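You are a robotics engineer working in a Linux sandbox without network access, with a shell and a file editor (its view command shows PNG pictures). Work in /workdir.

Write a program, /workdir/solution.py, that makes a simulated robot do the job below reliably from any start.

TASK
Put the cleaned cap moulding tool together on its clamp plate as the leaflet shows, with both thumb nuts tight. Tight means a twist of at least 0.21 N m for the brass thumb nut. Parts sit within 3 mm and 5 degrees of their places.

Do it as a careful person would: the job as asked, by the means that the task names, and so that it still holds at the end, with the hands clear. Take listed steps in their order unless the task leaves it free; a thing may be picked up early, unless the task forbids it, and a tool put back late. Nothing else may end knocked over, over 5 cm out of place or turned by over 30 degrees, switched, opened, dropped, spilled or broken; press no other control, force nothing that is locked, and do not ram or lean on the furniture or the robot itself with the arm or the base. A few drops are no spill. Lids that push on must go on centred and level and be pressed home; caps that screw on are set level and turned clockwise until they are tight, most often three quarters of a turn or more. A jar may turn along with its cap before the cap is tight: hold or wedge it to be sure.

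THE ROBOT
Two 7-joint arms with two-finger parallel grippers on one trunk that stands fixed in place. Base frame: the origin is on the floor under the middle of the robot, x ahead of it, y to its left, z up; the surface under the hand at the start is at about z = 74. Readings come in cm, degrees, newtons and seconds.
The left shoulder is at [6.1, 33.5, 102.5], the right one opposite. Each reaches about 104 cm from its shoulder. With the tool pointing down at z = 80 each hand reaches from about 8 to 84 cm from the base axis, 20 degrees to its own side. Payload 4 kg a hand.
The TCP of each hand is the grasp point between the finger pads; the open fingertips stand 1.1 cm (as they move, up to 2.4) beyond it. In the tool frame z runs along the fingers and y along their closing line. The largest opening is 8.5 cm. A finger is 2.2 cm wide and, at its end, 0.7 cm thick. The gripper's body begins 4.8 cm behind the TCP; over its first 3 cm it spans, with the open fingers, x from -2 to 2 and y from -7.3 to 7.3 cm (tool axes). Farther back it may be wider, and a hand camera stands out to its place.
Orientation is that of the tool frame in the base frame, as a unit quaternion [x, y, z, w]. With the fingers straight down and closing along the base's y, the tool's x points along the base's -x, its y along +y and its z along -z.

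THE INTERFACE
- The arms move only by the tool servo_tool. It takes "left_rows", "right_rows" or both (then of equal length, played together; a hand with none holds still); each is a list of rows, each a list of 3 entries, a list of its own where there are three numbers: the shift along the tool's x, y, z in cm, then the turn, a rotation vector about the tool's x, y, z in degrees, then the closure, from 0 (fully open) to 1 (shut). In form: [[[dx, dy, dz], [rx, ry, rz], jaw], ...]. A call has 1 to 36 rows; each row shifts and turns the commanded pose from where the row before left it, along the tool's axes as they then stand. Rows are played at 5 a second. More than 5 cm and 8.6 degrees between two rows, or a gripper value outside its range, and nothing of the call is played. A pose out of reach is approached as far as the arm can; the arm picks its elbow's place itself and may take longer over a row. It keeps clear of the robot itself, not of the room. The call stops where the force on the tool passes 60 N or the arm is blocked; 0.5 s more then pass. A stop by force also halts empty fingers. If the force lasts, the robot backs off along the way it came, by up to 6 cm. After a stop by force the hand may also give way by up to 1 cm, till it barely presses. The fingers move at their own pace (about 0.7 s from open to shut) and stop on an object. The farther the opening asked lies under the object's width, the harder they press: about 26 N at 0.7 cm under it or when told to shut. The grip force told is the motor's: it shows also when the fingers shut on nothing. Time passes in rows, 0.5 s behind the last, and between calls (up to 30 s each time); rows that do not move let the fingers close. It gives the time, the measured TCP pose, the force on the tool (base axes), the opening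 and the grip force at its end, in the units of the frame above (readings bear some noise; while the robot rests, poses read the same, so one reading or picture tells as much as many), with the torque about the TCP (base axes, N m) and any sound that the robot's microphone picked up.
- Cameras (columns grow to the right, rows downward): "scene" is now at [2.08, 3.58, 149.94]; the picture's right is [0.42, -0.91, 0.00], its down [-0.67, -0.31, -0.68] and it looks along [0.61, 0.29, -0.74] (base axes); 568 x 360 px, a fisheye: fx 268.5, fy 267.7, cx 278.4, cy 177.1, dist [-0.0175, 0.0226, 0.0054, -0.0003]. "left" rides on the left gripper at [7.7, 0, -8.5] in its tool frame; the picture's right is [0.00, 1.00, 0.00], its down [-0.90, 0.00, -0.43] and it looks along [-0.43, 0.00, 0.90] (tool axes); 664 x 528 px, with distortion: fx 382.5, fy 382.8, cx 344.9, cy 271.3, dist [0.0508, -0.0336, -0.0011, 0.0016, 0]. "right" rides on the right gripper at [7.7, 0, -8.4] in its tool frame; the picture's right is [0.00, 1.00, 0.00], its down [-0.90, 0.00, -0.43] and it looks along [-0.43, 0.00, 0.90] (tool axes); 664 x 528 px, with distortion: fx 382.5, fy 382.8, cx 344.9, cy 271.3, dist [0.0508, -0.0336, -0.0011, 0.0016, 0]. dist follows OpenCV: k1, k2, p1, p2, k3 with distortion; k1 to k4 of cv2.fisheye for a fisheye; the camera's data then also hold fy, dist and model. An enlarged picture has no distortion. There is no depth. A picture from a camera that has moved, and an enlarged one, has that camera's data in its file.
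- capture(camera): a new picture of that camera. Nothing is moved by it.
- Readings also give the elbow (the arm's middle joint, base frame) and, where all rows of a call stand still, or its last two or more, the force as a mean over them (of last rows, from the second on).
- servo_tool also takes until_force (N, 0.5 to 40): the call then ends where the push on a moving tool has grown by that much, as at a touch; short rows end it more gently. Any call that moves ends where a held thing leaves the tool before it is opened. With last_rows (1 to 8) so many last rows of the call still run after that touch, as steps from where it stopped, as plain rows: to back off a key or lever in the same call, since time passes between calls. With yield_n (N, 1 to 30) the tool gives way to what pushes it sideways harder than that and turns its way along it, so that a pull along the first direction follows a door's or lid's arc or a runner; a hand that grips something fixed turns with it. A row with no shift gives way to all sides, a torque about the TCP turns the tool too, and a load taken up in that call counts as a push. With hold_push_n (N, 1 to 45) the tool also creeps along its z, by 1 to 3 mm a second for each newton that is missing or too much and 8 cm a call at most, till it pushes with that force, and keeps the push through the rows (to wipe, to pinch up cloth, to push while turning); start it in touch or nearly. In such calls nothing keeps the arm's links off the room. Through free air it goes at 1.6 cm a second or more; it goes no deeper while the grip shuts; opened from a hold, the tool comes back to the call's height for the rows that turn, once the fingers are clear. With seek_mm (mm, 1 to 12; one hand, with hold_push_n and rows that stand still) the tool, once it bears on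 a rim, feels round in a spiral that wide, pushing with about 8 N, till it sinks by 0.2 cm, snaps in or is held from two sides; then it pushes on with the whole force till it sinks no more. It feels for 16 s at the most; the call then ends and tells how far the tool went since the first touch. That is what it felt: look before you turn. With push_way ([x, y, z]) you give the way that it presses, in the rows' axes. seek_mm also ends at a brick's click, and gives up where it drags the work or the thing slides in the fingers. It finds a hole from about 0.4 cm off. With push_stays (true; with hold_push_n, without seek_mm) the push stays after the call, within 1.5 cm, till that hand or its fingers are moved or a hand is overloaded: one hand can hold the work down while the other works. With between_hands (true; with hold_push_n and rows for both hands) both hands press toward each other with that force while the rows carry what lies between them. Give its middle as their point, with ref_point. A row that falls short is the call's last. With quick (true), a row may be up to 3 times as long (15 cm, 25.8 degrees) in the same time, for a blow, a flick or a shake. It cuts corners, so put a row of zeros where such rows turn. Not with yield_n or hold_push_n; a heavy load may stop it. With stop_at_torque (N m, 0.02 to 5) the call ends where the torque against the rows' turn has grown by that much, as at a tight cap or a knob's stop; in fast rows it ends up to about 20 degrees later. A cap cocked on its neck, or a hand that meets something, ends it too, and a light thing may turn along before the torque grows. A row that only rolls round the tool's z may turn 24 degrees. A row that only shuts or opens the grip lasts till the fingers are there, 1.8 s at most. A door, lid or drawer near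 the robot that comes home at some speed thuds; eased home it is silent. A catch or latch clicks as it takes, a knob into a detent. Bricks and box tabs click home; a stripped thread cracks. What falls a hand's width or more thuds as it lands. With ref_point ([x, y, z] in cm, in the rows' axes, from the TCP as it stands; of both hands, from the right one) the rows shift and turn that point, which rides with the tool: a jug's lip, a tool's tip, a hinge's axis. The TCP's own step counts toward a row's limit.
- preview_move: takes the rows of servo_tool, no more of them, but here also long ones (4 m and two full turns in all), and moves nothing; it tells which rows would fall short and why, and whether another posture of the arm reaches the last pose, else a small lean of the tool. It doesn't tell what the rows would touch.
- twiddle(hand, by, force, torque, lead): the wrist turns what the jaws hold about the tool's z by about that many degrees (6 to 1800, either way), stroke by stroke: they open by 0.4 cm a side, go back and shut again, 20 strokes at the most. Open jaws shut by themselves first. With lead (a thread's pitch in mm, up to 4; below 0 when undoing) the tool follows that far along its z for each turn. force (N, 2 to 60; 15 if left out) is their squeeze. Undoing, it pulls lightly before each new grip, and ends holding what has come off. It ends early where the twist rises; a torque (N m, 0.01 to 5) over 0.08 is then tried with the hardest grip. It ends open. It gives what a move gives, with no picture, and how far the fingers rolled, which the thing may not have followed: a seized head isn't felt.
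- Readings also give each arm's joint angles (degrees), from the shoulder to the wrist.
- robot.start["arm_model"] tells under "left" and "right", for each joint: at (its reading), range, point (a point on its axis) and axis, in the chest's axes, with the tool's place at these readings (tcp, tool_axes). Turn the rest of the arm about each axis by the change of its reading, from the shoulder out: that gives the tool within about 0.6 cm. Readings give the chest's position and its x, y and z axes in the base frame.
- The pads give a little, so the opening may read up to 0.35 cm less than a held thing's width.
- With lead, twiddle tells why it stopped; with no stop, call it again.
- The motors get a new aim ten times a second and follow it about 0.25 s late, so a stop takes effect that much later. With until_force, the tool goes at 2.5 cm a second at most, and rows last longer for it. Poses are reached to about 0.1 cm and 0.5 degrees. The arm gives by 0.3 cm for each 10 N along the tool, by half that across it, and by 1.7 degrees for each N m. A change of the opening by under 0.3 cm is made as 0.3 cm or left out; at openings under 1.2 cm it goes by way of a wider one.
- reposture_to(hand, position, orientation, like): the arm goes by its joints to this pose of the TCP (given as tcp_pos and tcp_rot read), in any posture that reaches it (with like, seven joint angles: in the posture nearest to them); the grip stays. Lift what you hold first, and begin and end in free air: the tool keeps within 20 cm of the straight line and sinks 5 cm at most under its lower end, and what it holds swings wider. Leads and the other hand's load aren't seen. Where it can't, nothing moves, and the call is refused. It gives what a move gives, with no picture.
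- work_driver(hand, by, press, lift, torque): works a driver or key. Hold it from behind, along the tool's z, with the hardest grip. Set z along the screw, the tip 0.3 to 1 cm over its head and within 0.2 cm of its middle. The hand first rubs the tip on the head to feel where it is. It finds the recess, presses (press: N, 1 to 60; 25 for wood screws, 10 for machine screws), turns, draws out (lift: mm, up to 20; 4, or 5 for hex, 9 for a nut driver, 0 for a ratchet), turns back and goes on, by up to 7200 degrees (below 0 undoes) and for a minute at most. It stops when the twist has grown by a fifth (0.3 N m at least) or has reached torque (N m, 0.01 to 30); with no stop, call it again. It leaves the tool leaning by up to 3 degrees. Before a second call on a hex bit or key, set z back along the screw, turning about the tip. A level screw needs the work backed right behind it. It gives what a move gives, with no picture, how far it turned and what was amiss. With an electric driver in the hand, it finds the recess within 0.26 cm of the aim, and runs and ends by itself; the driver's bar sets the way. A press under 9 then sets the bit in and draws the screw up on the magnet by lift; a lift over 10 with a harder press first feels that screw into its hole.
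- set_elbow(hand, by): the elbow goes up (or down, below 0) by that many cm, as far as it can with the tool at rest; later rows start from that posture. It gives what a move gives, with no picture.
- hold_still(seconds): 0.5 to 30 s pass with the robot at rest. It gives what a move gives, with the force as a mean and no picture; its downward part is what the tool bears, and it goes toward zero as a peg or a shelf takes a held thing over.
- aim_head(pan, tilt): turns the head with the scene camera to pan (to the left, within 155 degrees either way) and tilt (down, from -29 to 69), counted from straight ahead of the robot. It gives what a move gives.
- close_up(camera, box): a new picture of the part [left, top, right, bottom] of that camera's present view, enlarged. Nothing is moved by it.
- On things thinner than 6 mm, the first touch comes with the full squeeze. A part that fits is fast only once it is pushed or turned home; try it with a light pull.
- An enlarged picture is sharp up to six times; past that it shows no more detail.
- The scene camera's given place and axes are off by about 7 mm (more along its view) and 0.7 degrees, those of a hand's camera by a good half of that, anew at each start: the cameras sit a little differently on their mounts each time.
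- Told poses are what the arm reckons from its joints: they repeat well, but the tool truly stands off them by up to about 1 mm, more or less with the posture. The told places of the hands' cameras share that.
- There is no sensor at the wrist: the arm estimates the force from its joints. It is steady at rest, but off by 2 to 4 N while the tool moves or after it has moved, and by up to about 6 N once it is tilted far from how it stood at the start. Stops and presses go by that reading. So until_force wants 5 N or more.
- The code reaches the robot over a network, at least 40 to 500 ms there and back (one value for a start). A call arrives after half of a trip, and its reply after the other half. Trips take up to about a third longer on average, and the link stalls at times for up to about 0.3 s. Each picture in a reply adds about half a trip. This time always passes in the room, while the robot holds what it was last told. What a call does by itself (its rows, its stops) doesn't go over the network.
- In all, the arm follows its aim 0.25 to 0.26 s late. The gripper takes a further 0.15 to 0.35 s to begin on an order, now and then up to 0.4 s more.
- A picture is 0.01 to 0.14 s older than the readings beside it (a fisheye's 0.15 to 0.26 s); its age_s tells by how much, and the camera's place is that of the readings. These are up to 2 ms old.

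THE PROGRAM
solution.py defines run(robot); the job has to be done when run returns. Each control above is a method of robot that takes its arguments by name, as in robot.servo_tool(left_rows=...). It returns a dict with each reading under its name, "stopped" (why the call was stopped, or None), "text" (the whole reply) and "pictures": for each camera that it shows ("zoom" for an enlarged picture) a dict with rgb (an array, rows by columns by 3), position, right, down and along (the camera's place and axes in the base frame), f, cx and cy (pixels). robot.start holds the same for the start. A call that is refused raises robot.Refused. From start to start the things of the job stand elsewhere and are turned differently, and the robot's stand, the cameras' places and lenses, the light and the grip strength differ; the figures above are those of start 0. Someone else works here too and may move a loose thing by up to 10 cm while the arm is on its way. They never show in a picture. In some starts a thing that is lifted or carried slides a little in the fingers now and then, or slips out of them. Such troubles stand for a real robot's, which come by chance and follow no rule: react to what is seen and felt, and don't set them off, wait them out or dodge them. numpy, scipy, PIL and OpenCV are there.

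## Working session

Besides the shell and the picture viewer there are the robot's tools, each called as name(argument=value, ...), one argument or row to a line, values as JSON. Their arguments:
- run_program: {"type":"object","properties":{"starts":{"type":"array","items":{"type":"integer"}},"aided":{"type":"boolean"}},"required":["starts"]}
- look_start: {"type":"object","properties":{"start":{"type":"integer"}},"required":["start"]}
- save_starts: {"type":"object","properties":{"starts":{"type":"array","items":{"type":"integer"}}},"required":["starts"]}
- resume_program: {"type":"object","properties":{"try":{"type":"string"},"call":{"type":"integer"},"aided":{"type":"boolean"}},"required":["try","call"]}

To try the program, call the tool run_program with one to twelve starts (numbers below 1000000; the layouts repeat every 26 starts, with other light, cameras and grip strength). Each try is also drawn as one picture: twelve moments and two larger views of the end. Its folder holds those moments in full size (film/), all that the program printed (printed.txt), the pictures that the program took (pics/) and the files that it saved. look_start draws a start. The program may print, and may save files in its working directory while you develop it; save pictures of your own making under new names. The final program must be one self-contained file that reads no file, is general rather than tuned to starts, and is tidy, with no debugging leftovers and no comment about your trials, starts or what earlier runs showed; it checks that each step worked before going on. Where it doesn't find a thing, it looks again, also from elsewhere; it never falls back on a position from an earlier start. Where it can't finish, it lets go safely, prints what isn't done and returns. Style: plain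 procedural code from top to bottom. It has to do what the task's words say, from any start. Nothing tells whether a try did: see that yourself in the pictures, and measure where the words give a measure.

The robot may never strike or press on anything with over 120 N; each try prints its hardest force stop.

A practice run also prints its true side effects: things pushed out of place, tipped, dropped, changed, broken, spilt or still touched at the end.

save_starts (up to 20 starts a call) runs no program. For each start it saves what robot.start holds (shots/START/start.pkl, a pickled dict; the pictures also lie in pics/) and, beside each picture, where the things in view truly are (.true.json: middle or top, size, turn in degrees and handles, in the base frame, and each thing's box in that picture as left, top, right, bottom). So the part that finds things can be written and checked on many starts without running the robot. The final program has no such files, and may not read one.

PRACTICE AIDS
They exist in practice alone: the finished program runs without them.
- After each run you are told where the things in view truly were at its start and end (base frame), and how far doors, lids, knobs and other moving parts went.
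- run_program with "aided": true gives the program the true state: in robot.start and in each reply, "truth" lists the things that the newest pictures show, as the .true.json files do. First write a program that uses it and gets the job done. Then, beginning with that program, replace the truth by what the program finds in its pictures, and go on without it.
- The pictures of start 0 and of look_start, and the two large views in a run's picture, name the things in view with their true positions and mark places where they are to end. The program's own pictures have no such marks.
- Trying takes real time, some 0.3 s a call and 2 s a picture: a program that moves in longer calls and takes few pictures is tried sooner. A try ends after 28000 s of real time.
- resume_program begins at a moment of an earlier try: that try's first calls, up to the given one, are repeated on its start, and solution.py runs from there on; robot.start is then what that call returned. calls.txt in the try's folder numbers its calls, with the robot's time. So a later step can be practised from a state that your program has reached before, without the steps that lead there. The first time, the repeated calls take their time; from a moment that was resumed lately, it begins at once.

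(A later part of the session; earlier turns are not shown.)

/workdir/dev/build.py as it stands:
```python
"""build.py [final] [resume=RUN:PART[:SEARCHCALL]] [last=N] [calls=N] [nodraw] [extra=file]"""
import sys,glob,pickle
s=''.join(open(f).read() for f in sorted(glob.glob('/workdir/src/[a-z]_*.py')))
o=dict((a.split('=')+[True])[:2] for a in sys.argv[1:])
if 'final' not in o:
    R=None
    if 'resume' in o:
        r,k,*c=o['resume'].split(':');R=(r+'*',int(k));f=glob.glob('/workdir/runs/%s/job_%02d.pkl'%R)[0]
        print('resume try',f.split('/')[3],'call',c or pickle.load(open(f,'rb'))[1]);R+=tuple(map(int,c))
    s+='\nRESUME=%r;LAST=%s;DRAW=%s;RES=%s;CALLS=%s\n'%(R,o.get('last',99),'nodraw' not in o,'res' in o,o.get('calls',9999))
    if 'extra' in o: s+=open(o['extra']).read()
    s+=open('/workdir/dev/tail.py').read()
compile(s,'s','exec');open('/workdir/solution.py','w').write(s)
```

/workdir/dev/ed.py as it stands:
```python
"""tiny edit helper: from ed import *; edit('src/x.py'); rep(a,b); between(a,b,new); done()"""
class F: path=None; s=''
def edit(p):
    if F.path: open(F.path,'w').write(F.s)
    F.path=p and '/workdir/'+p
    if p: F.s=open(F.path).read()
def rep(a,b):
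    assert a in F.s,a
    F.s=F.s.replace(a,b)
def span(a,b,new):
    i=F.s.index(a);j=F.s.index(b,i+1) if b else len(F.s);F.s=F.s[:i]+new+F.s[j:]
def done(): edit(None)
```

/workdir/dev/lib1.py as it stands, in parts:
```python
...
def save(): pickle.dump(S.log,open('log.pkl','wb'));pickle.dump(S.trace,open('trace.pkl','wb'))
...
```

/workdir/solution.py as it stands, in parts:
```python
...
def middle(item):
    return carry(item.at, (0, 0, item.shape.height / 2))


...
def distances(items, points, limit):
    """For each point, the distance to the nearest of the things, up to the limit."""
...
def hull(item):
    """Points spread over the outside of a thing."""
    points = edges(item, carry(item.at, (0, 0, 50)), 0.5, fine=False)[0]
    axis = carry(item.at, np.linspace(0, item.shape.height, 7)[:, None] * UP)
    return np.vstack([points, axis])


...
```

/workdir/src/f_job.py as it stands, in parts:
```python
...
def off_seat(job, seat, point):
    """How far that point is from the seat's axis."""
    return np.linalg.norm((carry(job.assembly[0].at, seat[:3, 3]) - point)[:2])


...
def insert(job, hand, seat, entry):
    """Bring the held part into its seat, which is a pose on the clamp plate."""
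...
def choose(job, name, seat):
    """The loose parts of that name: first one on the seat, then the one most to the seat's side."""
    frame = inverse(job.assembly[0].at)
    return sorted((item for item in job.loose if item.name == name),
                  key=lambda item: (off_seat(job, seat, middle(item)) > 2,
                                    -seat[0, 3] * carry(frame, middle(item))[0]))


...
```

View /workdir/runs/028_start16/film.png

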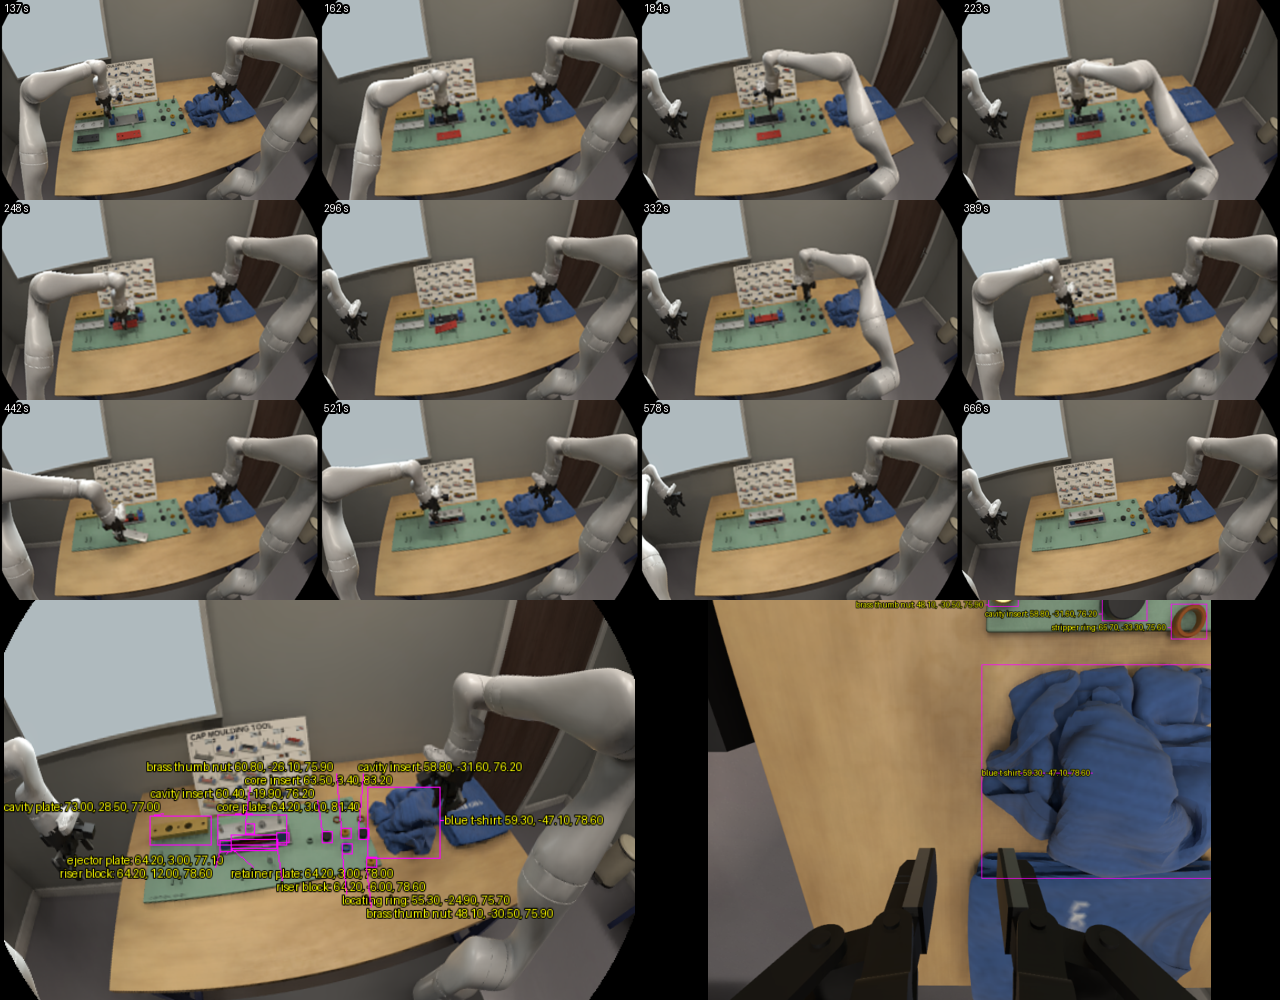

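```bash
cd /workdir; python - <<'E'
import sys;sys.path.insert(0,'dev')
from ed import *
edit('src/f_job.py')
rep('''    """The loose parts of that name: first one on the seat, then the one most to the seat's side."""''','''    """The loose parts of that name: first one on the assembly, then the one on the seat's side."""''')
rep('''key=lambda item: (off_seat(job, seat, middle(item)) > 2,''','''key=lambda item: (distances(job.assembly, hull(item), 1).min() > 0.3,''')
done()
E
python dev/build.py final; cp solution.py /tmp/final_v2.py; cp -r src /tmp/src_bak_v2
awk 'length>100{print FILENAME": "FNR": "length}' solution.py; python -m pyflakes solution.py 2>&1 | head; wc -l solution.py
diff /tmp/final_v1.py solution.py | grep -v "^---" | head -230
for d in runs/008_*; do stat -c '%y %n' $d/printed.txt; done
(OMP_NUM_THREADS=1 timeout 200 python dev/tp.py "[1,3]" 8 | cut -c1-160)
```

```text
python3.13: No module named pyflakes
2022 solution.py
170a171,179
> def pockets_of(shape):
>     return [hole for hole in shape.holes if hole[3] > 0]
> 
> 
> def is_face_down(item):
>     """Whether this is a plate that lies on its pockets."""
>     return bool(pockets_of(item.shape)) and item.at[2, 2] < 0
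> 
> 
930a940
>     yaw = np.abs(np.angle((tools[:, :2, 0] @ (-1, -1j)) / (arm[:, :2] @ (1, 1j)), deg=True))
932c942
<                    (bend - 95) / 18, (45 - bend) / 27], axis=0)
>                    (45 - yaw) / 25, (bend - 95) / 18, (45 - bend) / 27], axis=0)
955a966,967
>         if np.linalg.norm(steps[0][:3, 3]) > 4.95 or np.linalg.norm(turn_of(steps[0])) > 8.5:
>             return "it fell short of its way"
1092a1105
> HANDS_APART = 2.8  # along a plate that passes from one hand to the other
1108c1121
<     As a last resort, a turned part that lies on its side is taken by its end faces.
>     As a last resort, a plate is taken off its middle and a turned part by its end faces.
1134a1148,1151
>     offsets = np.arange(HANDS_APART / 2, shape.half[0] - PAD_HALF, 0.75) if is_plate(shape) else ()
>     for grip, offset, side in product([grip for grip in found if not grip.slant], offsets, (-1, 1)):
>         found.append(Record(at=shifted(grip.at, (side * offset, 0, 0)), width=grip.width,
>                             tilt=grip.tilt, contact=grip.contact, cost=grip.cost + 2.5 * offset))
1173c1190
< def ways_to_take(job, item):
> def ways_to_take(job, item, choice):
1178c1195
<     for hand, grip in product(job.hands, grips(item.name)):
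>     for hand, grip in product(job.hands, choice):
1263a1281,1288
> def plan_passing(job, item):
>     """A way to take a face-down plate so that there is room for the other hand on it, or None."""
>     choice = [grip for grip in grips(item.name) if grip.tilt == 180 and abs(grip.at[0, 3]) > 1.2]
>     for way in ways_to_take(job, item, choice):
>         return Record(hand=way.hand, grip=way.grip, source=way.source, goal=None, seats=False)
>     return None
> 
> 
1265,1266c1290,1293
<     """A way to take a part to its seat, or else to a handier place, or None."""
<     ways = ways_to_take(job, item)
>     """A way to take a part to its seat, or else to a handier place or stance, or None."""
>     if is_face_down(item):
>         return plan_passing(job, item)
>     ways = ways_to_take(job, item, grips(item.name))
1313c1340
<     """A way to push a part into the open, if possible to where it can be gripped, or None."""
>     """A way to push a part to where it can be gripped, else far from the tight spots, or None."""
1323c1350,1351
<     return pushes[0] if pushes else None
>     return max(pushes, default=None, key=lambda push: np.linalg.norm(
>         middle(item) + push.shift - job.tight_spots, axis=1).min())
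1330,1331c1358,1360
<     for leans in (safe_leans(item.shape), [30, 60, 90, 120, 150, 180]):
<         for spot in spots:
>     safe, others = safe_leans(item.shape), [30, 60, 90, 120, 150, 180]
>     for leans, height in ((safe, 0), (safe, OVERREACH), (others, 0)):
>         for spot in shifted(np.reshape(spots, (-1, 4, 4)), UP * height):
1435a1465,1478
> def guesses_on_top(job, views, name):
>     """Patches and levels where a missing part matches on the top plate, if that is its colour."""
>     shape, plate = SHAPES[name], [item for item in job.assembly if is_plate(item.shape)][-1]
>     if plate.shape.tint != shape.tint or name not in job.last_seen:
>         return []
>     levels = [plate.at[2, 3] + plate.shape.height]
>     spots = carry(plate.at, grid((*plate.shape.half, 0), 2) + UP * plate.shape.height)
>     fits = [match(job, views, name, pose(spot + UP * shape.height / 2), upright, levels)
>             for spot, upright in product(spots, (True, False))
>             if np.linalg.norm((spot - job.last_seen[name])[:2]) < 7]
>     fits = [item for item in fits if item and item.merit > LIKELY and stands_free(item, known(job))]
>     return [(patch_of(item), levels) for item in sorted(fits, key=lambda item: -item.merit)[:2]]
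> 
> 
1447a1491,1492
>         if number == 1:
>             places = guesses_on_top(job, views, name) + places
1463a1509,1517
> def lacks_pockets(view, plate):
>     """Whether the plate's upper face is seen to be plain where its pockets should be."""
>     points, tangents = joined([ring(x, y, top, r, 0.1)
>                                for x, y, r, _, top in pockets_of(plate.shape)])
>     points, tangents = carry(plate.at, points), tangents @ plate.at[:3, :3].T
>     seen = in_frame(view, project(view, points)) & ~hidden(view, points, blockers_in(view, []))
>     return seen.sum() > 30 and quality([view], [(points[seen], tangents[seen])], np.eye(4)) < 0.2
> 
> 
1480a1535,1538
>     if pockets_of(shape):
>         face_up = item.at @ flip(shape) if is_face_down(item) else item.at
>         plain = lacks_pockets(view, thing(item.name, face_up))
>         item.at = face_up @ flip(shape) if plain else face_up
1604a1663,1671
> def has_in_grip(hand, grip):
>     return -0.38 < hand.gap - grip.width < 0.15
> 
> 
> def take_hold(hand, item, hold, grip):
>     """Note that the part now rides with the hand, at that pose in the tool frame."""
>     hand.held, hand.hold, hand.width, item.at = item, hold, grip.width, hand.tool @ hold
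> 
> 
1621c1688
<     if not -0.38 < hand.gap - grip.width < 0.15:
>     if not has_in_grip(hand, grip):
1625c1692
<     hand.held, hand.hold, hand.width = item, inverse(hand.tool) @ item.at @ move.source, grip.width
>     hold = inverse(hand.tool) @ item.at @ move.source
1627,1628c1694,1695
<     hand.hold[:3, :3], hand.hold[1, 3] = grip.at[:3, :3].T, inverse(grip.at)[1, 3]
<     item.at = hand.tool @ hand.hold
>     hold[:3, :3], hold[1, 3] = grip.at[:3, :3].T, inverse(grip.at)[1, 3]
>     take_hold(hand, item, hold, grip)
1640,1642c1707,1712
<     item = hand.held
<     hover(job, hand, goal @ inverse(hand.hold))
<     glide(job, hand, shifted(goal @ inverse(hand.hold), -0.1 * UP), 0.15, until_force=5)
>     item, tool = hand.held, goal @ inverse(hand.hold)
>     hover(job, hand, tool)
>     if np.linalg.norm((hand.tool - tool)[:2, 3]) > 1 or lean_of(inverse(tool) @ hand.tool) > 6:
>         hand.failed.append(tool)
>         raise Trouble(f"the arm does not reach the spot for the {item.name}")
>     glide(job, hand, shifted(tool, -0.1 * UP), 0.15, until_force=5)
1646c1716,1717
<         item.at = resting(item, hull(thing(item.name, goal))[:, 2].min())
>         on_mat = hull(thing(item.name, goal))[:, 2].min() > job.table + 1
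>         item.at = resting(item, job.table + on_mat * job.mat.shape.height)
1649a1721,1748
> def pass_over(job, giver):
>     """Turn the held plate over: the other hand takes it by its far face and sets it down."""
>     item, taker = giver.held, without(job.hands, giver)[0]
>     hover(job, giver, hand_pose((48, 0, job.table + 24), (180, 0, 90 * giver.side)))
>     measure_held(job, giver, look(job, giver))
>     grip = Record(at=shifted(DOWN, UP * (tip_depth(giver.width) + 0.05)), width=giver.width)
>     taken = inverse(giver.hold)[0, 3]
>     beside = item.at @ pose((np.sign(taken) * min(abs(taken) - HANDS_APART, 0), 0, 0))
>     goal = min((beside @ turn @ grip.at for turn in spins(item.shape)),
>                key=lambda tool: strain(taker, tool)[0])
>     taker.parked = False
>     set_gap(job, taker, grip.width + 2 * SPARE)
>     hover(job, taker, goal @ pose(-5 * UP))
>     if descend(job, taker, goal):
>         set_gap(job, taker, 0)
>     if not has_in_grip(taker, grip):
>         set_gap(job, taker, FULL_GAP)
>         glide(job, taker, goal @ pose(-8 * UP), 1)
>         park(job, taker)
>         raise Trouble(f"the {taker.name} hand did not get hold of the {item.name}")
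>     giver.held = None
>     take_hold(taker, item, inverse(taker.tool) @ item.at, grip)
>     set_gap(job, giver, FULL_GAP)
>     glide(job, giver, giver.aim @ pose(-8 * UP), 1)
>     park(job, giver)
>     let_go(job)
> 
> 
1805c1904
<     """The loose parts of that name: first one on the seat, then the one most to the seat's side."""
>     """The loose parts of that name: first one on the assembly, then the one on the seat's side."""
1808c1907
<                   key=lambda item: (off_seat(job, seat, middle(item)) > 2,
>                   key=lambda item: (distances(job.assembly, hull(item), 1).min() > 0.3,
1848c1947,1950
<             set_down(job, move.hand, move.goal)
>             if move.goal is None:
>                 pass_over(job, move.hand)
>             else:
>                 set_down(job, move.hand, move.goal)
1849a1952
>     job.tight_spots.append(middle(parts[0]))
1882c1985
<                  around=[], last_seen={})
>                  around=[], last_seen={}, tight_spots=[])
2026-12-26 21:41:44.503509427 +0000 runs/008_start1/printed.txt
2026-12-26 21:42:28.456337341 +0000 runs/008_start12/printed.txt
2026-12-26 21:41:44.380536049 +0000 runs/008_start15/printed.txt
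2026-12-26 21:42:28.703396471 +0000 runs/008_start2/printed.txt
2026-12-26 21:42:28.603078621 +0000 runs/008_start3/printed.txt
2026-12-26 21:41:44.932339296 +0000 runs/008_start4/printed.txt
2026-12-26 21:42:25.625882860 +0000 runs/008_start5/printed.txt
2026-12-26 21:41:44.148695994 +0000 runs/008_start6/printed.txt
start 1
  cavity insert   3.1s [50.6 -8.2 76.1]  RELAY l c6.2(g5.9 k0.7) y75 t50>y89 t-40 to [40.2 -2.  75.6] lean 89; r c0.8(g0.0 k1.4) y-89 t0>y-90 t0
  thumb nut       4.1s [52.2 -9.  75.8]  RELAY r c0.1(g0.0 k1.5) y-89 t0>y-90 t0 to [52.2 -9.  75.1] lean 0; l c0.0(g0.0 k1.5) y89 t0>y89 t0
  total 46s
start 3
  stripper ring   2.4s [ 78.3 -24.5  75.2]  r c9.2(g6.0 k0.7) y-172 t5>y-90 t50
  thumb nut       3.8s [ 53.4 -21.8  75.8]  RELAY r c6.9(g4.5 k1.3) y-164 t-1>y-90 t-40 to [52.2 -8.9 75.2] lean 10; r c0.1(g0.0 k1.5) y-90 t0>y-90 t0
  total 33s
```

run_program(
  starts=[20,21,22,23],
)

```text
start 20: the program ran to its end; ended at 1025 s after 363 calls; force stops 0; side effects: none; picture: runs/029_start20/film.png
truly, at the start (base frame, cm): ejector plate middle [53.7, 18.5, 76.5], turned -90.0 degrees; retainer plate middle [52.2, -7.0, 76.4], turned -90.0 degrees; core plate middle [63.2, 18.5, 76.8], turned -90.0 degrees; cavity plate middle [73.0, 18.5, 77.0], turned -90.0 degrees; riser block middle [52.2, 5.8, 77.2], turned -90.0 degrees; ejector pin middle [74.0, -29.9, 78.4], turned -90.0 degrees; return spring middle [57.0, -14.4, 76.3], turned -105.0 degrees; core insert middle [75.8, 0.6, 76.2], turned -121.0 degrees; stripper ring middle [67.2, -35.3, 75.6], turned -90.0 degrees; cavity insert middle [50.7, -21.8, 76.2], turned -93.0 degrees; riser block middle [56.3, -21.9, 77.2], turned -10.0 degrees; ejector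 pin middle [74.0, -40.7, 78.4], turned -90.0 degrees; return spring middle [70.6, -30.8, 76.3], turned -83.0 degrees; core insert middle [61.0, -37.0, 76.2], turned -95.0 degrees; stripper ring middle [75.7, -34.8, 75.6], turned -159.0 degrees; cavity insert middle [50.6, -43.9, 76.2], turned 5.0 degrees
truly, at the end (base frame, cm): ejector plate middle [64.2, -7.0, 77.1], turned -90.0 degrees; retainer plate middle [64.2, -7.0, 78.0], turned -90.0 degrees; core plate middle [64.2, -7.0, 81.4], turned -90.0 degrees; cavity plate middle [64.2, -6.9, 83.2], turned -90.0 degrees; riser block middle [64.2, 2.1, 78.6], turned -90.0 degrees; ejector pin middle [64.2, -3.3, 80.3], turned -60.0 degrees; core insert middle [64.2, -3.3, 82.5], turned -61.0 degrees; stripper ring middle [64.2, -10.5, 82.6], turned -90.0 degrees; cavity insert middle [64.2, -3.3, 84.2], turned -93.0 degrees; riser block middle [64.2, -15.9, 78.6], turned 90.0 degrees; ejector pin middle [64.2, -10.6, 80.3], turned -120.0 degrees; core insert middle [64.2, -10.5, 82.5], turned -95.0 degrees; stripper ring middle [64.2, -3.3, 82.6], turned -160.0 degrees; cavity insert middle [64.2, -10.5, 84.2], turned 5.0 degrees; locating ring middle [64.2, -6.9, 84.7], turned 94.0 degrees; brass thumb nut middle [64.2, 2.1, 84.9], turned 126.0 degrees
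A thumb nut is down and resists a twist of 0.34 N m.
A thumb nut is down and resists a twist of 0.55 N m.
The tool is assembled and both thumb nuts are tight.

start 21: the program ran to its end; ended at 1093 s after 397 calls; force stops 0; side effects: none; picture: runs/029_start21/film.png
truly, at the start (base frame, cm): ejector plate middle [53.7, 28.5, 76.5], turned -90.0 degrees; retainer plate middle [52.2, 3.0, 76.4], turned -90.0 degrees; core plate middle [63.2, 28.5, 76.8], turned -90.0 degrees; cavity plate middle [73.0, 28.5, 77.0], turned -90.0 degrees; riser block middle [52.2, 15.8, 77.2], turned -90.0 degrees; ejector pin middle [74.0, -19.9, 78.4], turned -90.0 degrees; return spring middle [72.8, -13.1, 76.3], turned -108.0 degrees; core insert middle [76.6, 4.2, 76.2], turned 76.0 degrees; stripper ring middle [67.2, -25.3, 75.6], turned -90.0 degrees; cavity insert middle [58.5, -19.4, 76.2], turned -160.0 degrees; riser block middle [54.9, -11.5, 77.2], turned 2.0 degrees; ejector pin middle [74.0, -30.7, 78.4], turned -90.0 degrees; return spring middle [74.0, -25.3, 76.3], turned -90.0 degrees; core insert middle [67.2, -19.9, 76.2], turned -90.0 degrees; stripper ring middle [85.5, -24.9, 74.4], turned -154.0 degrees; cavity insert middle [44.2, -32.5, 75.0], turned 61.0 degrees
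truly, at the end (base frame, cm): ejector plate middle [64.2, 3.0, 77.1], turned -90.0 degrees; retainer plate middle [64.2, 3.0, 78.0], turned -90.0 degrees; core plate middle [64.2, 3.0, 81.4], turned -90.0 degrees; cavity plate middle [64.2, 3.0, 83.2], turned -90.0 degrees; riser block middle [64.2, 12.0, 78.6], turned -90.0 degrees; ejector pin middle [64.2, 6.6, 80.3], turned -91.0 degrees; core insert middle [64.2, 6.7, 82.5], turned 30.0 degrees; stripper ring middle [64.2, -0.5, 82.6], turned -90.0 degrees; cavity insert middle [64.2, 6.6, 84.2], turned 155.0 degrees; riser block middle [64.2, -6.0, 78.6], turned 90.0 degrees; ejector pin middle [64.2, -0.6, 80.3], turned -60.0 degrees; core insert middle [64.2, -0.5, 82.5], turned -90.0 degrees; stripper ring middle [64.2, 6.7, 82.6], turned -94.0 degrees; cavity insert middle [64.2, -0.5, 84.2], turned -179.0 degrees; locating ring middle [64.2, 3.1, 84.7], turned 89.0 degrees; brass thumb nut middle [64.2, 12.0, 84.9], turned -164.0 degrees
Trying again: the riser block is no longer where it was.
A thumb nut is down and resists a twist of 0.45 N m.
A thumb nut is down and resists a twist of 0.36 N m.
The tool is assembled and both thumb nuts are tight.

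start 22: the program ran to its end; ended at 1215 s after 389 calls; force stops 0; side effects: none; picture: runs/029_start22/film.png
truly, at the start (base frame, cm): ejector plate middle [53.7, 28.5, 76.5], turned -90.0 degrees; retainer plate middle [52.2, 3.0, 76.4], turned -90.0 degrees; core plate middle [63.2, 28.5, 76.8], turned -90.0 degrees; cavity plate middle [73.0, 28.5, 77.0], turned -90.0 degrees; riser block middle [52.2, 15.8, 77.2], turned -90.0 degrees; ejector pin middle [74.0, -19.9, 78.4], turned -90.0 degrees; return spring middle [72.0, -12.1, 76.3], turned -104.0 degrees; core insert middle [71.3, -5.7, 76.2], turned -56.0 degrees; stripper ring middle [67.2, -25.3, 75.6], turned -90.0 degrees; cavity insert middle [59.7, -19.7, 76.2], turned 178.0 degrees; riser block middle [53.4, -13.0, 77.2], turned 68.0 degrees; ejector pin middle [74.0, -30.7, 78.4], turned -90.0 degrees; return spring middle [73.1, -27.2, 76.3], turned -81.0 degrees; core insert middle [67.4, -18.7, 76.2], turned -62.0 degrees; stripper ring middle [82.9, -22.9, 74.4], turned 27.0 degrees; cavity insert middle [66.6, -30.8, 76.2], turned 78.0 degrees
truly, at the end (base frame, cm): ejector plate middle [64.2, 3.0, 77.1], turned -90.0 degrees; retainer plate middle [64.2, 3.0, 78.0], turned -90.0 degrees; core plate middle [64.2, 3.0, 81.4], turned -90.0 degrees; cavity plate middle [64.2, 3.0, 83.2], turned -90.0 degrees; riser block middle [64.2, 12.0, 78.6], turned -90.0 degrees; ejector pin middle [64.2, 6.6, 80.3], turned -91.0 degrees; core insert middle [64.2, 6.7, 82.5], turned 20.0 degrees; stripper ring middle [64.3, -0.5, 82.6], turned -91.0 degrees; cavity insert middle [64.2, 6.6, 84.2], turned 133.0 degrees; riser block middle [64.2, -6.0, 78.6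], turned 90.0 degrees; ejector pin middle [64.2, -0.6, 80.3], turned -60.0 degrees; core insert middle [64.3, -0.5, 82.5], turned -61.0 degrees; stripper ring middle [64.2, 6.7, 82.6], turned 87.0 degrees; cavity insert middle [64.2, -0.6, 84.2], turned 74.0 degrees; sprue bush middle [64.2, 3.0, 84.0], turned -153.0 degrees; locating ring middle [64.2, 3.0, 84.7], turned 53.0 degrees
Trying again: the cavity insert is no longer where it was.
A thumb nut is down and resists a twist of 0.38 N m.
A thumb nut is down and resists a twist of 0.59 N m.
The tool is assembled and both thumb nuts are tight.

start 23: the program ran to its end; ended at 1120 s after 394 calls; force stops 0; side effects: none; picture: runs/029_start23/film.png
truly, at the start (base frame, cm): ejector plate middle [53.7, 28.5, 76.5], turned -90.0 degrees; retainer plate middle [52.2, 3.0, 76.4], turned -90.0 degrees; core plate middle [63.2, 28.5, 76.8], turned -90.0 degrees; cavity plate middle [73.0, 28.5, 77.0], turned -90.0 degrees; riser block middle [56.1, 15.7, 77.2], turned -145.0 degrees; ejector pin middle [74.0, -19.9, 78.4], turned -90.0 degrees; return spring middle [72.6, -3.6, 76.3], turned 51.0 degrees; core insert middle [72.7, 4.5, 76.2], turned -65.0 degrees; stripper ring middle [66.2, -27.4, 75.6], turned -144.0 degrees; cavity insert middle [60.4, -19.9, 76.2], turned -90.0 degrees; riser block middle [52.2, -9.8, 77.2], turned -90.0 degrees; ejector pin middle [74.0, -30.7, 78.4], turned -90.0 degrees; return spring middle [74.0, -25.3, 76.3], turned -90.0 degrees; core insert middle [66.0, -21.3, 76.2], turned 57.0 degrees; cavity insert middle [81.7, -23.5, 75.0], turned 114.0 degrees; sprue bush middle [57.0, -13.8, 76.8], turned -23.0 degrees
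truly, at the end (base frame, cm): ejector plate middle [64.2, 3.0, 77.1], turned -90.0 degrees; retainer plate middle [64.2, 3.0, 78.0], turned -90.0 degrees; core plate middle [64.3, 3.0, 81.4], turned -90.0 degrees; cavity plate middle [64.3, 3.0, 83.2], turned -90.0 degrees; riser block middle [64.3, 11.9, 78.6], turned -90.0 degrees; ejector pin middle [64.2, 6.6, 80.3], turned -90.0 degrees; core insert middle [64.3, 6.6, 82.5], turned -140.0 degrees; stripper ring middle [64.3, 6.6, 82.6], turned -173.0 degrees; cavity insert middle [64.2, 6.6, 84.2], turned -135.0 degrees; riser block middle [64.3, -6.0, 78.6], turned -90.0 degrees; ejector pin middle [64.2, -0.6, 80.3], turned -60.0 degrees; core insert middle [64.3, -0.6, 82.5], turned 56.0 degrees; stripper ring middle [64.3, -0.6, 82.6], turned 174.0 degrees; cavity insert middle [64.3, -0.7, 84.2], turned -170.0 degrees; locating ring middle [64.3, 3.0, 84.7], turned -90.0 degrees; brass thumb nut middle [64.2, -6.0, 84.9], turned -114.0 degrees
A thumb nut is down and resists a twist of 0.36 N m.
A thumb nut is down and resists a twist of 0.34 N m.
The tool is assembled and both thumb nuts are tight.
```

```bash
cd /workdir; ls runs | tail -20; cmp solution.py /tmp/final_v2.py && echo same; wc -l solution.py
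```

```text
022_start13
023_start14
023_start16
023_start17
023_start18
024_start14
024_start16
024_start17
024_start18
025_start19
025_start53
025_start55
025_start58
026_start16
027_start16
028_start16
029_start20
029_start21
029_start22
029_start23
same
2022 solution.py
```

View /workdir/runs/029_start22/film.png

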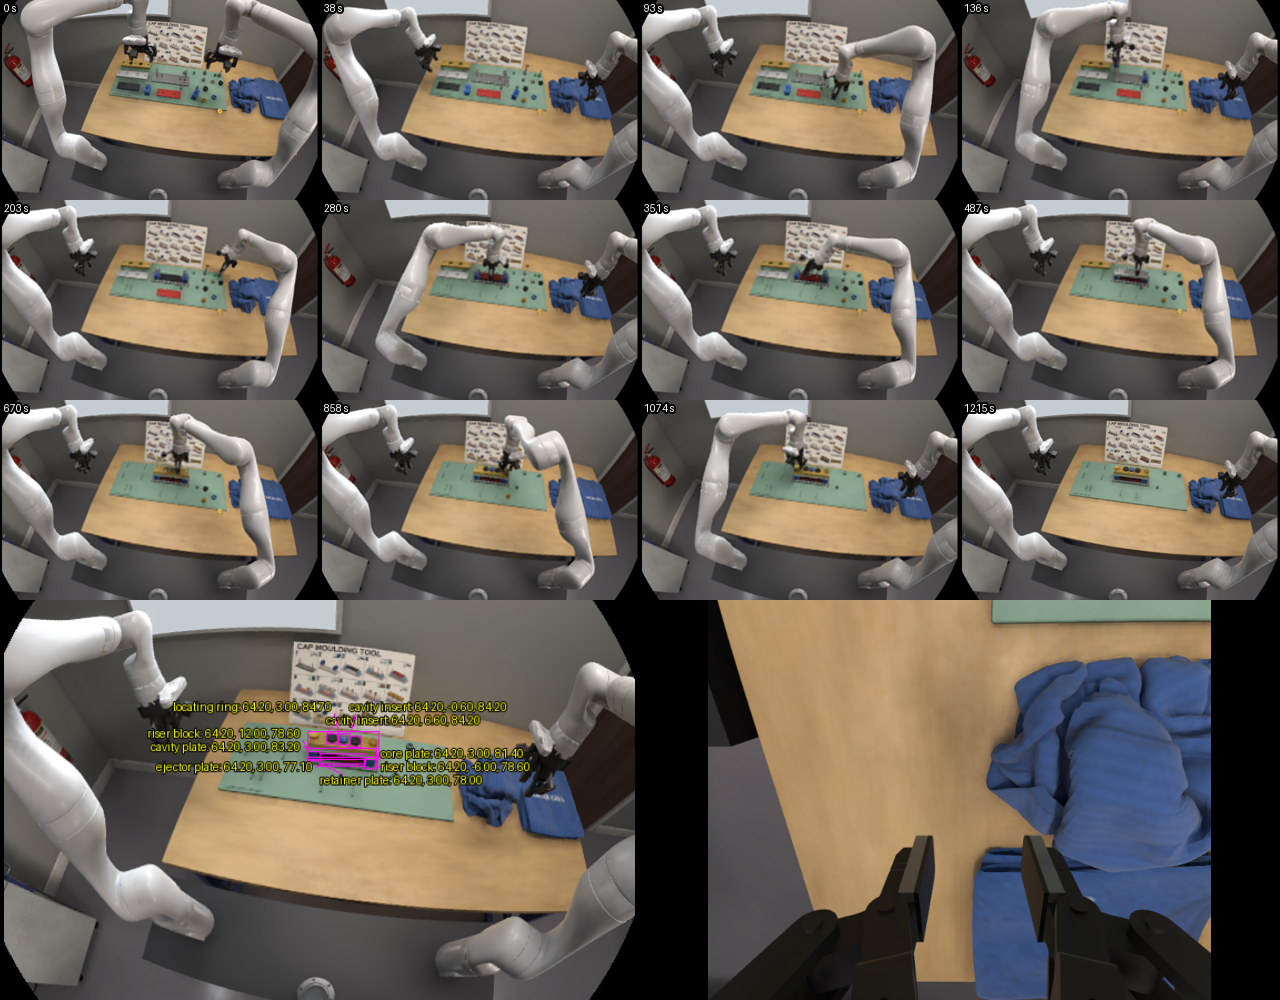

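```bash
cd /workdir; ls runs/029_start22 runs/029_start22/film | head -40; for s in 20 21 22 23; do echo == $s; tail -8 runs/029_start$s/printed.txt; ls runs/029_start$s/pics | tail -6; done
```

```text
runs/029_start22:
calls.txt
film
film.png
pics
printed.txt
solution.py

runs/029_start22/film:
00_0s.png
01_38s.png
02_93s.png
03_136s.png
04_203s.png
05_280s.png
06_351s.png
07_487s.png
08_670s.png
09_858s.png
10_1074s.png
11_1215s.png
== 20
A thumb nut is down and resists a twist of 0.34 N m.
A thumb nut is down and resists a twist of 0.55 N m.
The tool is assembled and both thumb nuts are tight.
385_zoom.json
385_zoom.png
390_zoom.json
390_zoom.png
414_zoom.json
414_zoom.png
== 21
Trying again: the riser block is no longer where it was.
A thumb nut is down and resists a twist of 0.45 N m.
A thumb nut is down and resists a twist of 0.36 N m.
The tool is assembled and both thumb nuts are tight.
418_zoom.json
418_zoom.png
424_zoom.json
424_zoom.png
446_zoom.json
446_zoom.png
== 22
Trying again: the cavity insert is no longer where it was.
A thumb nut is down and resists a twist of 0.38 N m.
A thumb nut is down and resists a twist of 0.59 N m.
The tool is assembled and both thumb nuts are tight.
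418_zoom.json
418_zoom.png
423_zoom.json
423_zoom.png
443_zoom.json
443_zoom.png
== 23
A thumb nut is down and resists a twist of 0.36 N m.
A thumb nut is down and resists a twist of 0.34 N m.
The tool is assembled and both thumb nuts are tight.
416_zoom.json
416_zoom.png
422_zoom.json
422_zoom.png
442_zoom.json
442_zoom.png
```

```bash
cd /workdir; cat > /tmp/ends.py <<'E'
import sys,glob
from PIL import Image
runs=sys.argv[1:]
W=Image.new('RGB',(1280,len(runs)*300))
for i,r in enumerate(runs):
    f=Image.open(f'runs/{r}/film.png').convert('RGB')
    W.paste(f.crop((130,620,600,880)).resize((540,300),Image.LANCZOS),(0,i*300))
    z=sorted(glob.glob(f'runs/{r}/pics/*.png'))[-1]
    im=Image.open(z).convert('RGB'); im.thumbnail((370,300)); W.paste(im,(540,i*300))
    l=sorted(glob.glob(f'runs/{r}/film/*.png'))[-1]
    im=Image.open(l).convert('RGB'); w,h=im.size
    W.paste(im.crop((int(w*.33),int(h*.15),int(w*.72),int(h*.6))).resize((370,270),Image.LANCZOS),(910,i*300))
W.save('/tmp/ends.png')
E
python /tmp/ends.py 029_start20 029_start21 029_start22 029_start23
```

```text
(no output)
```

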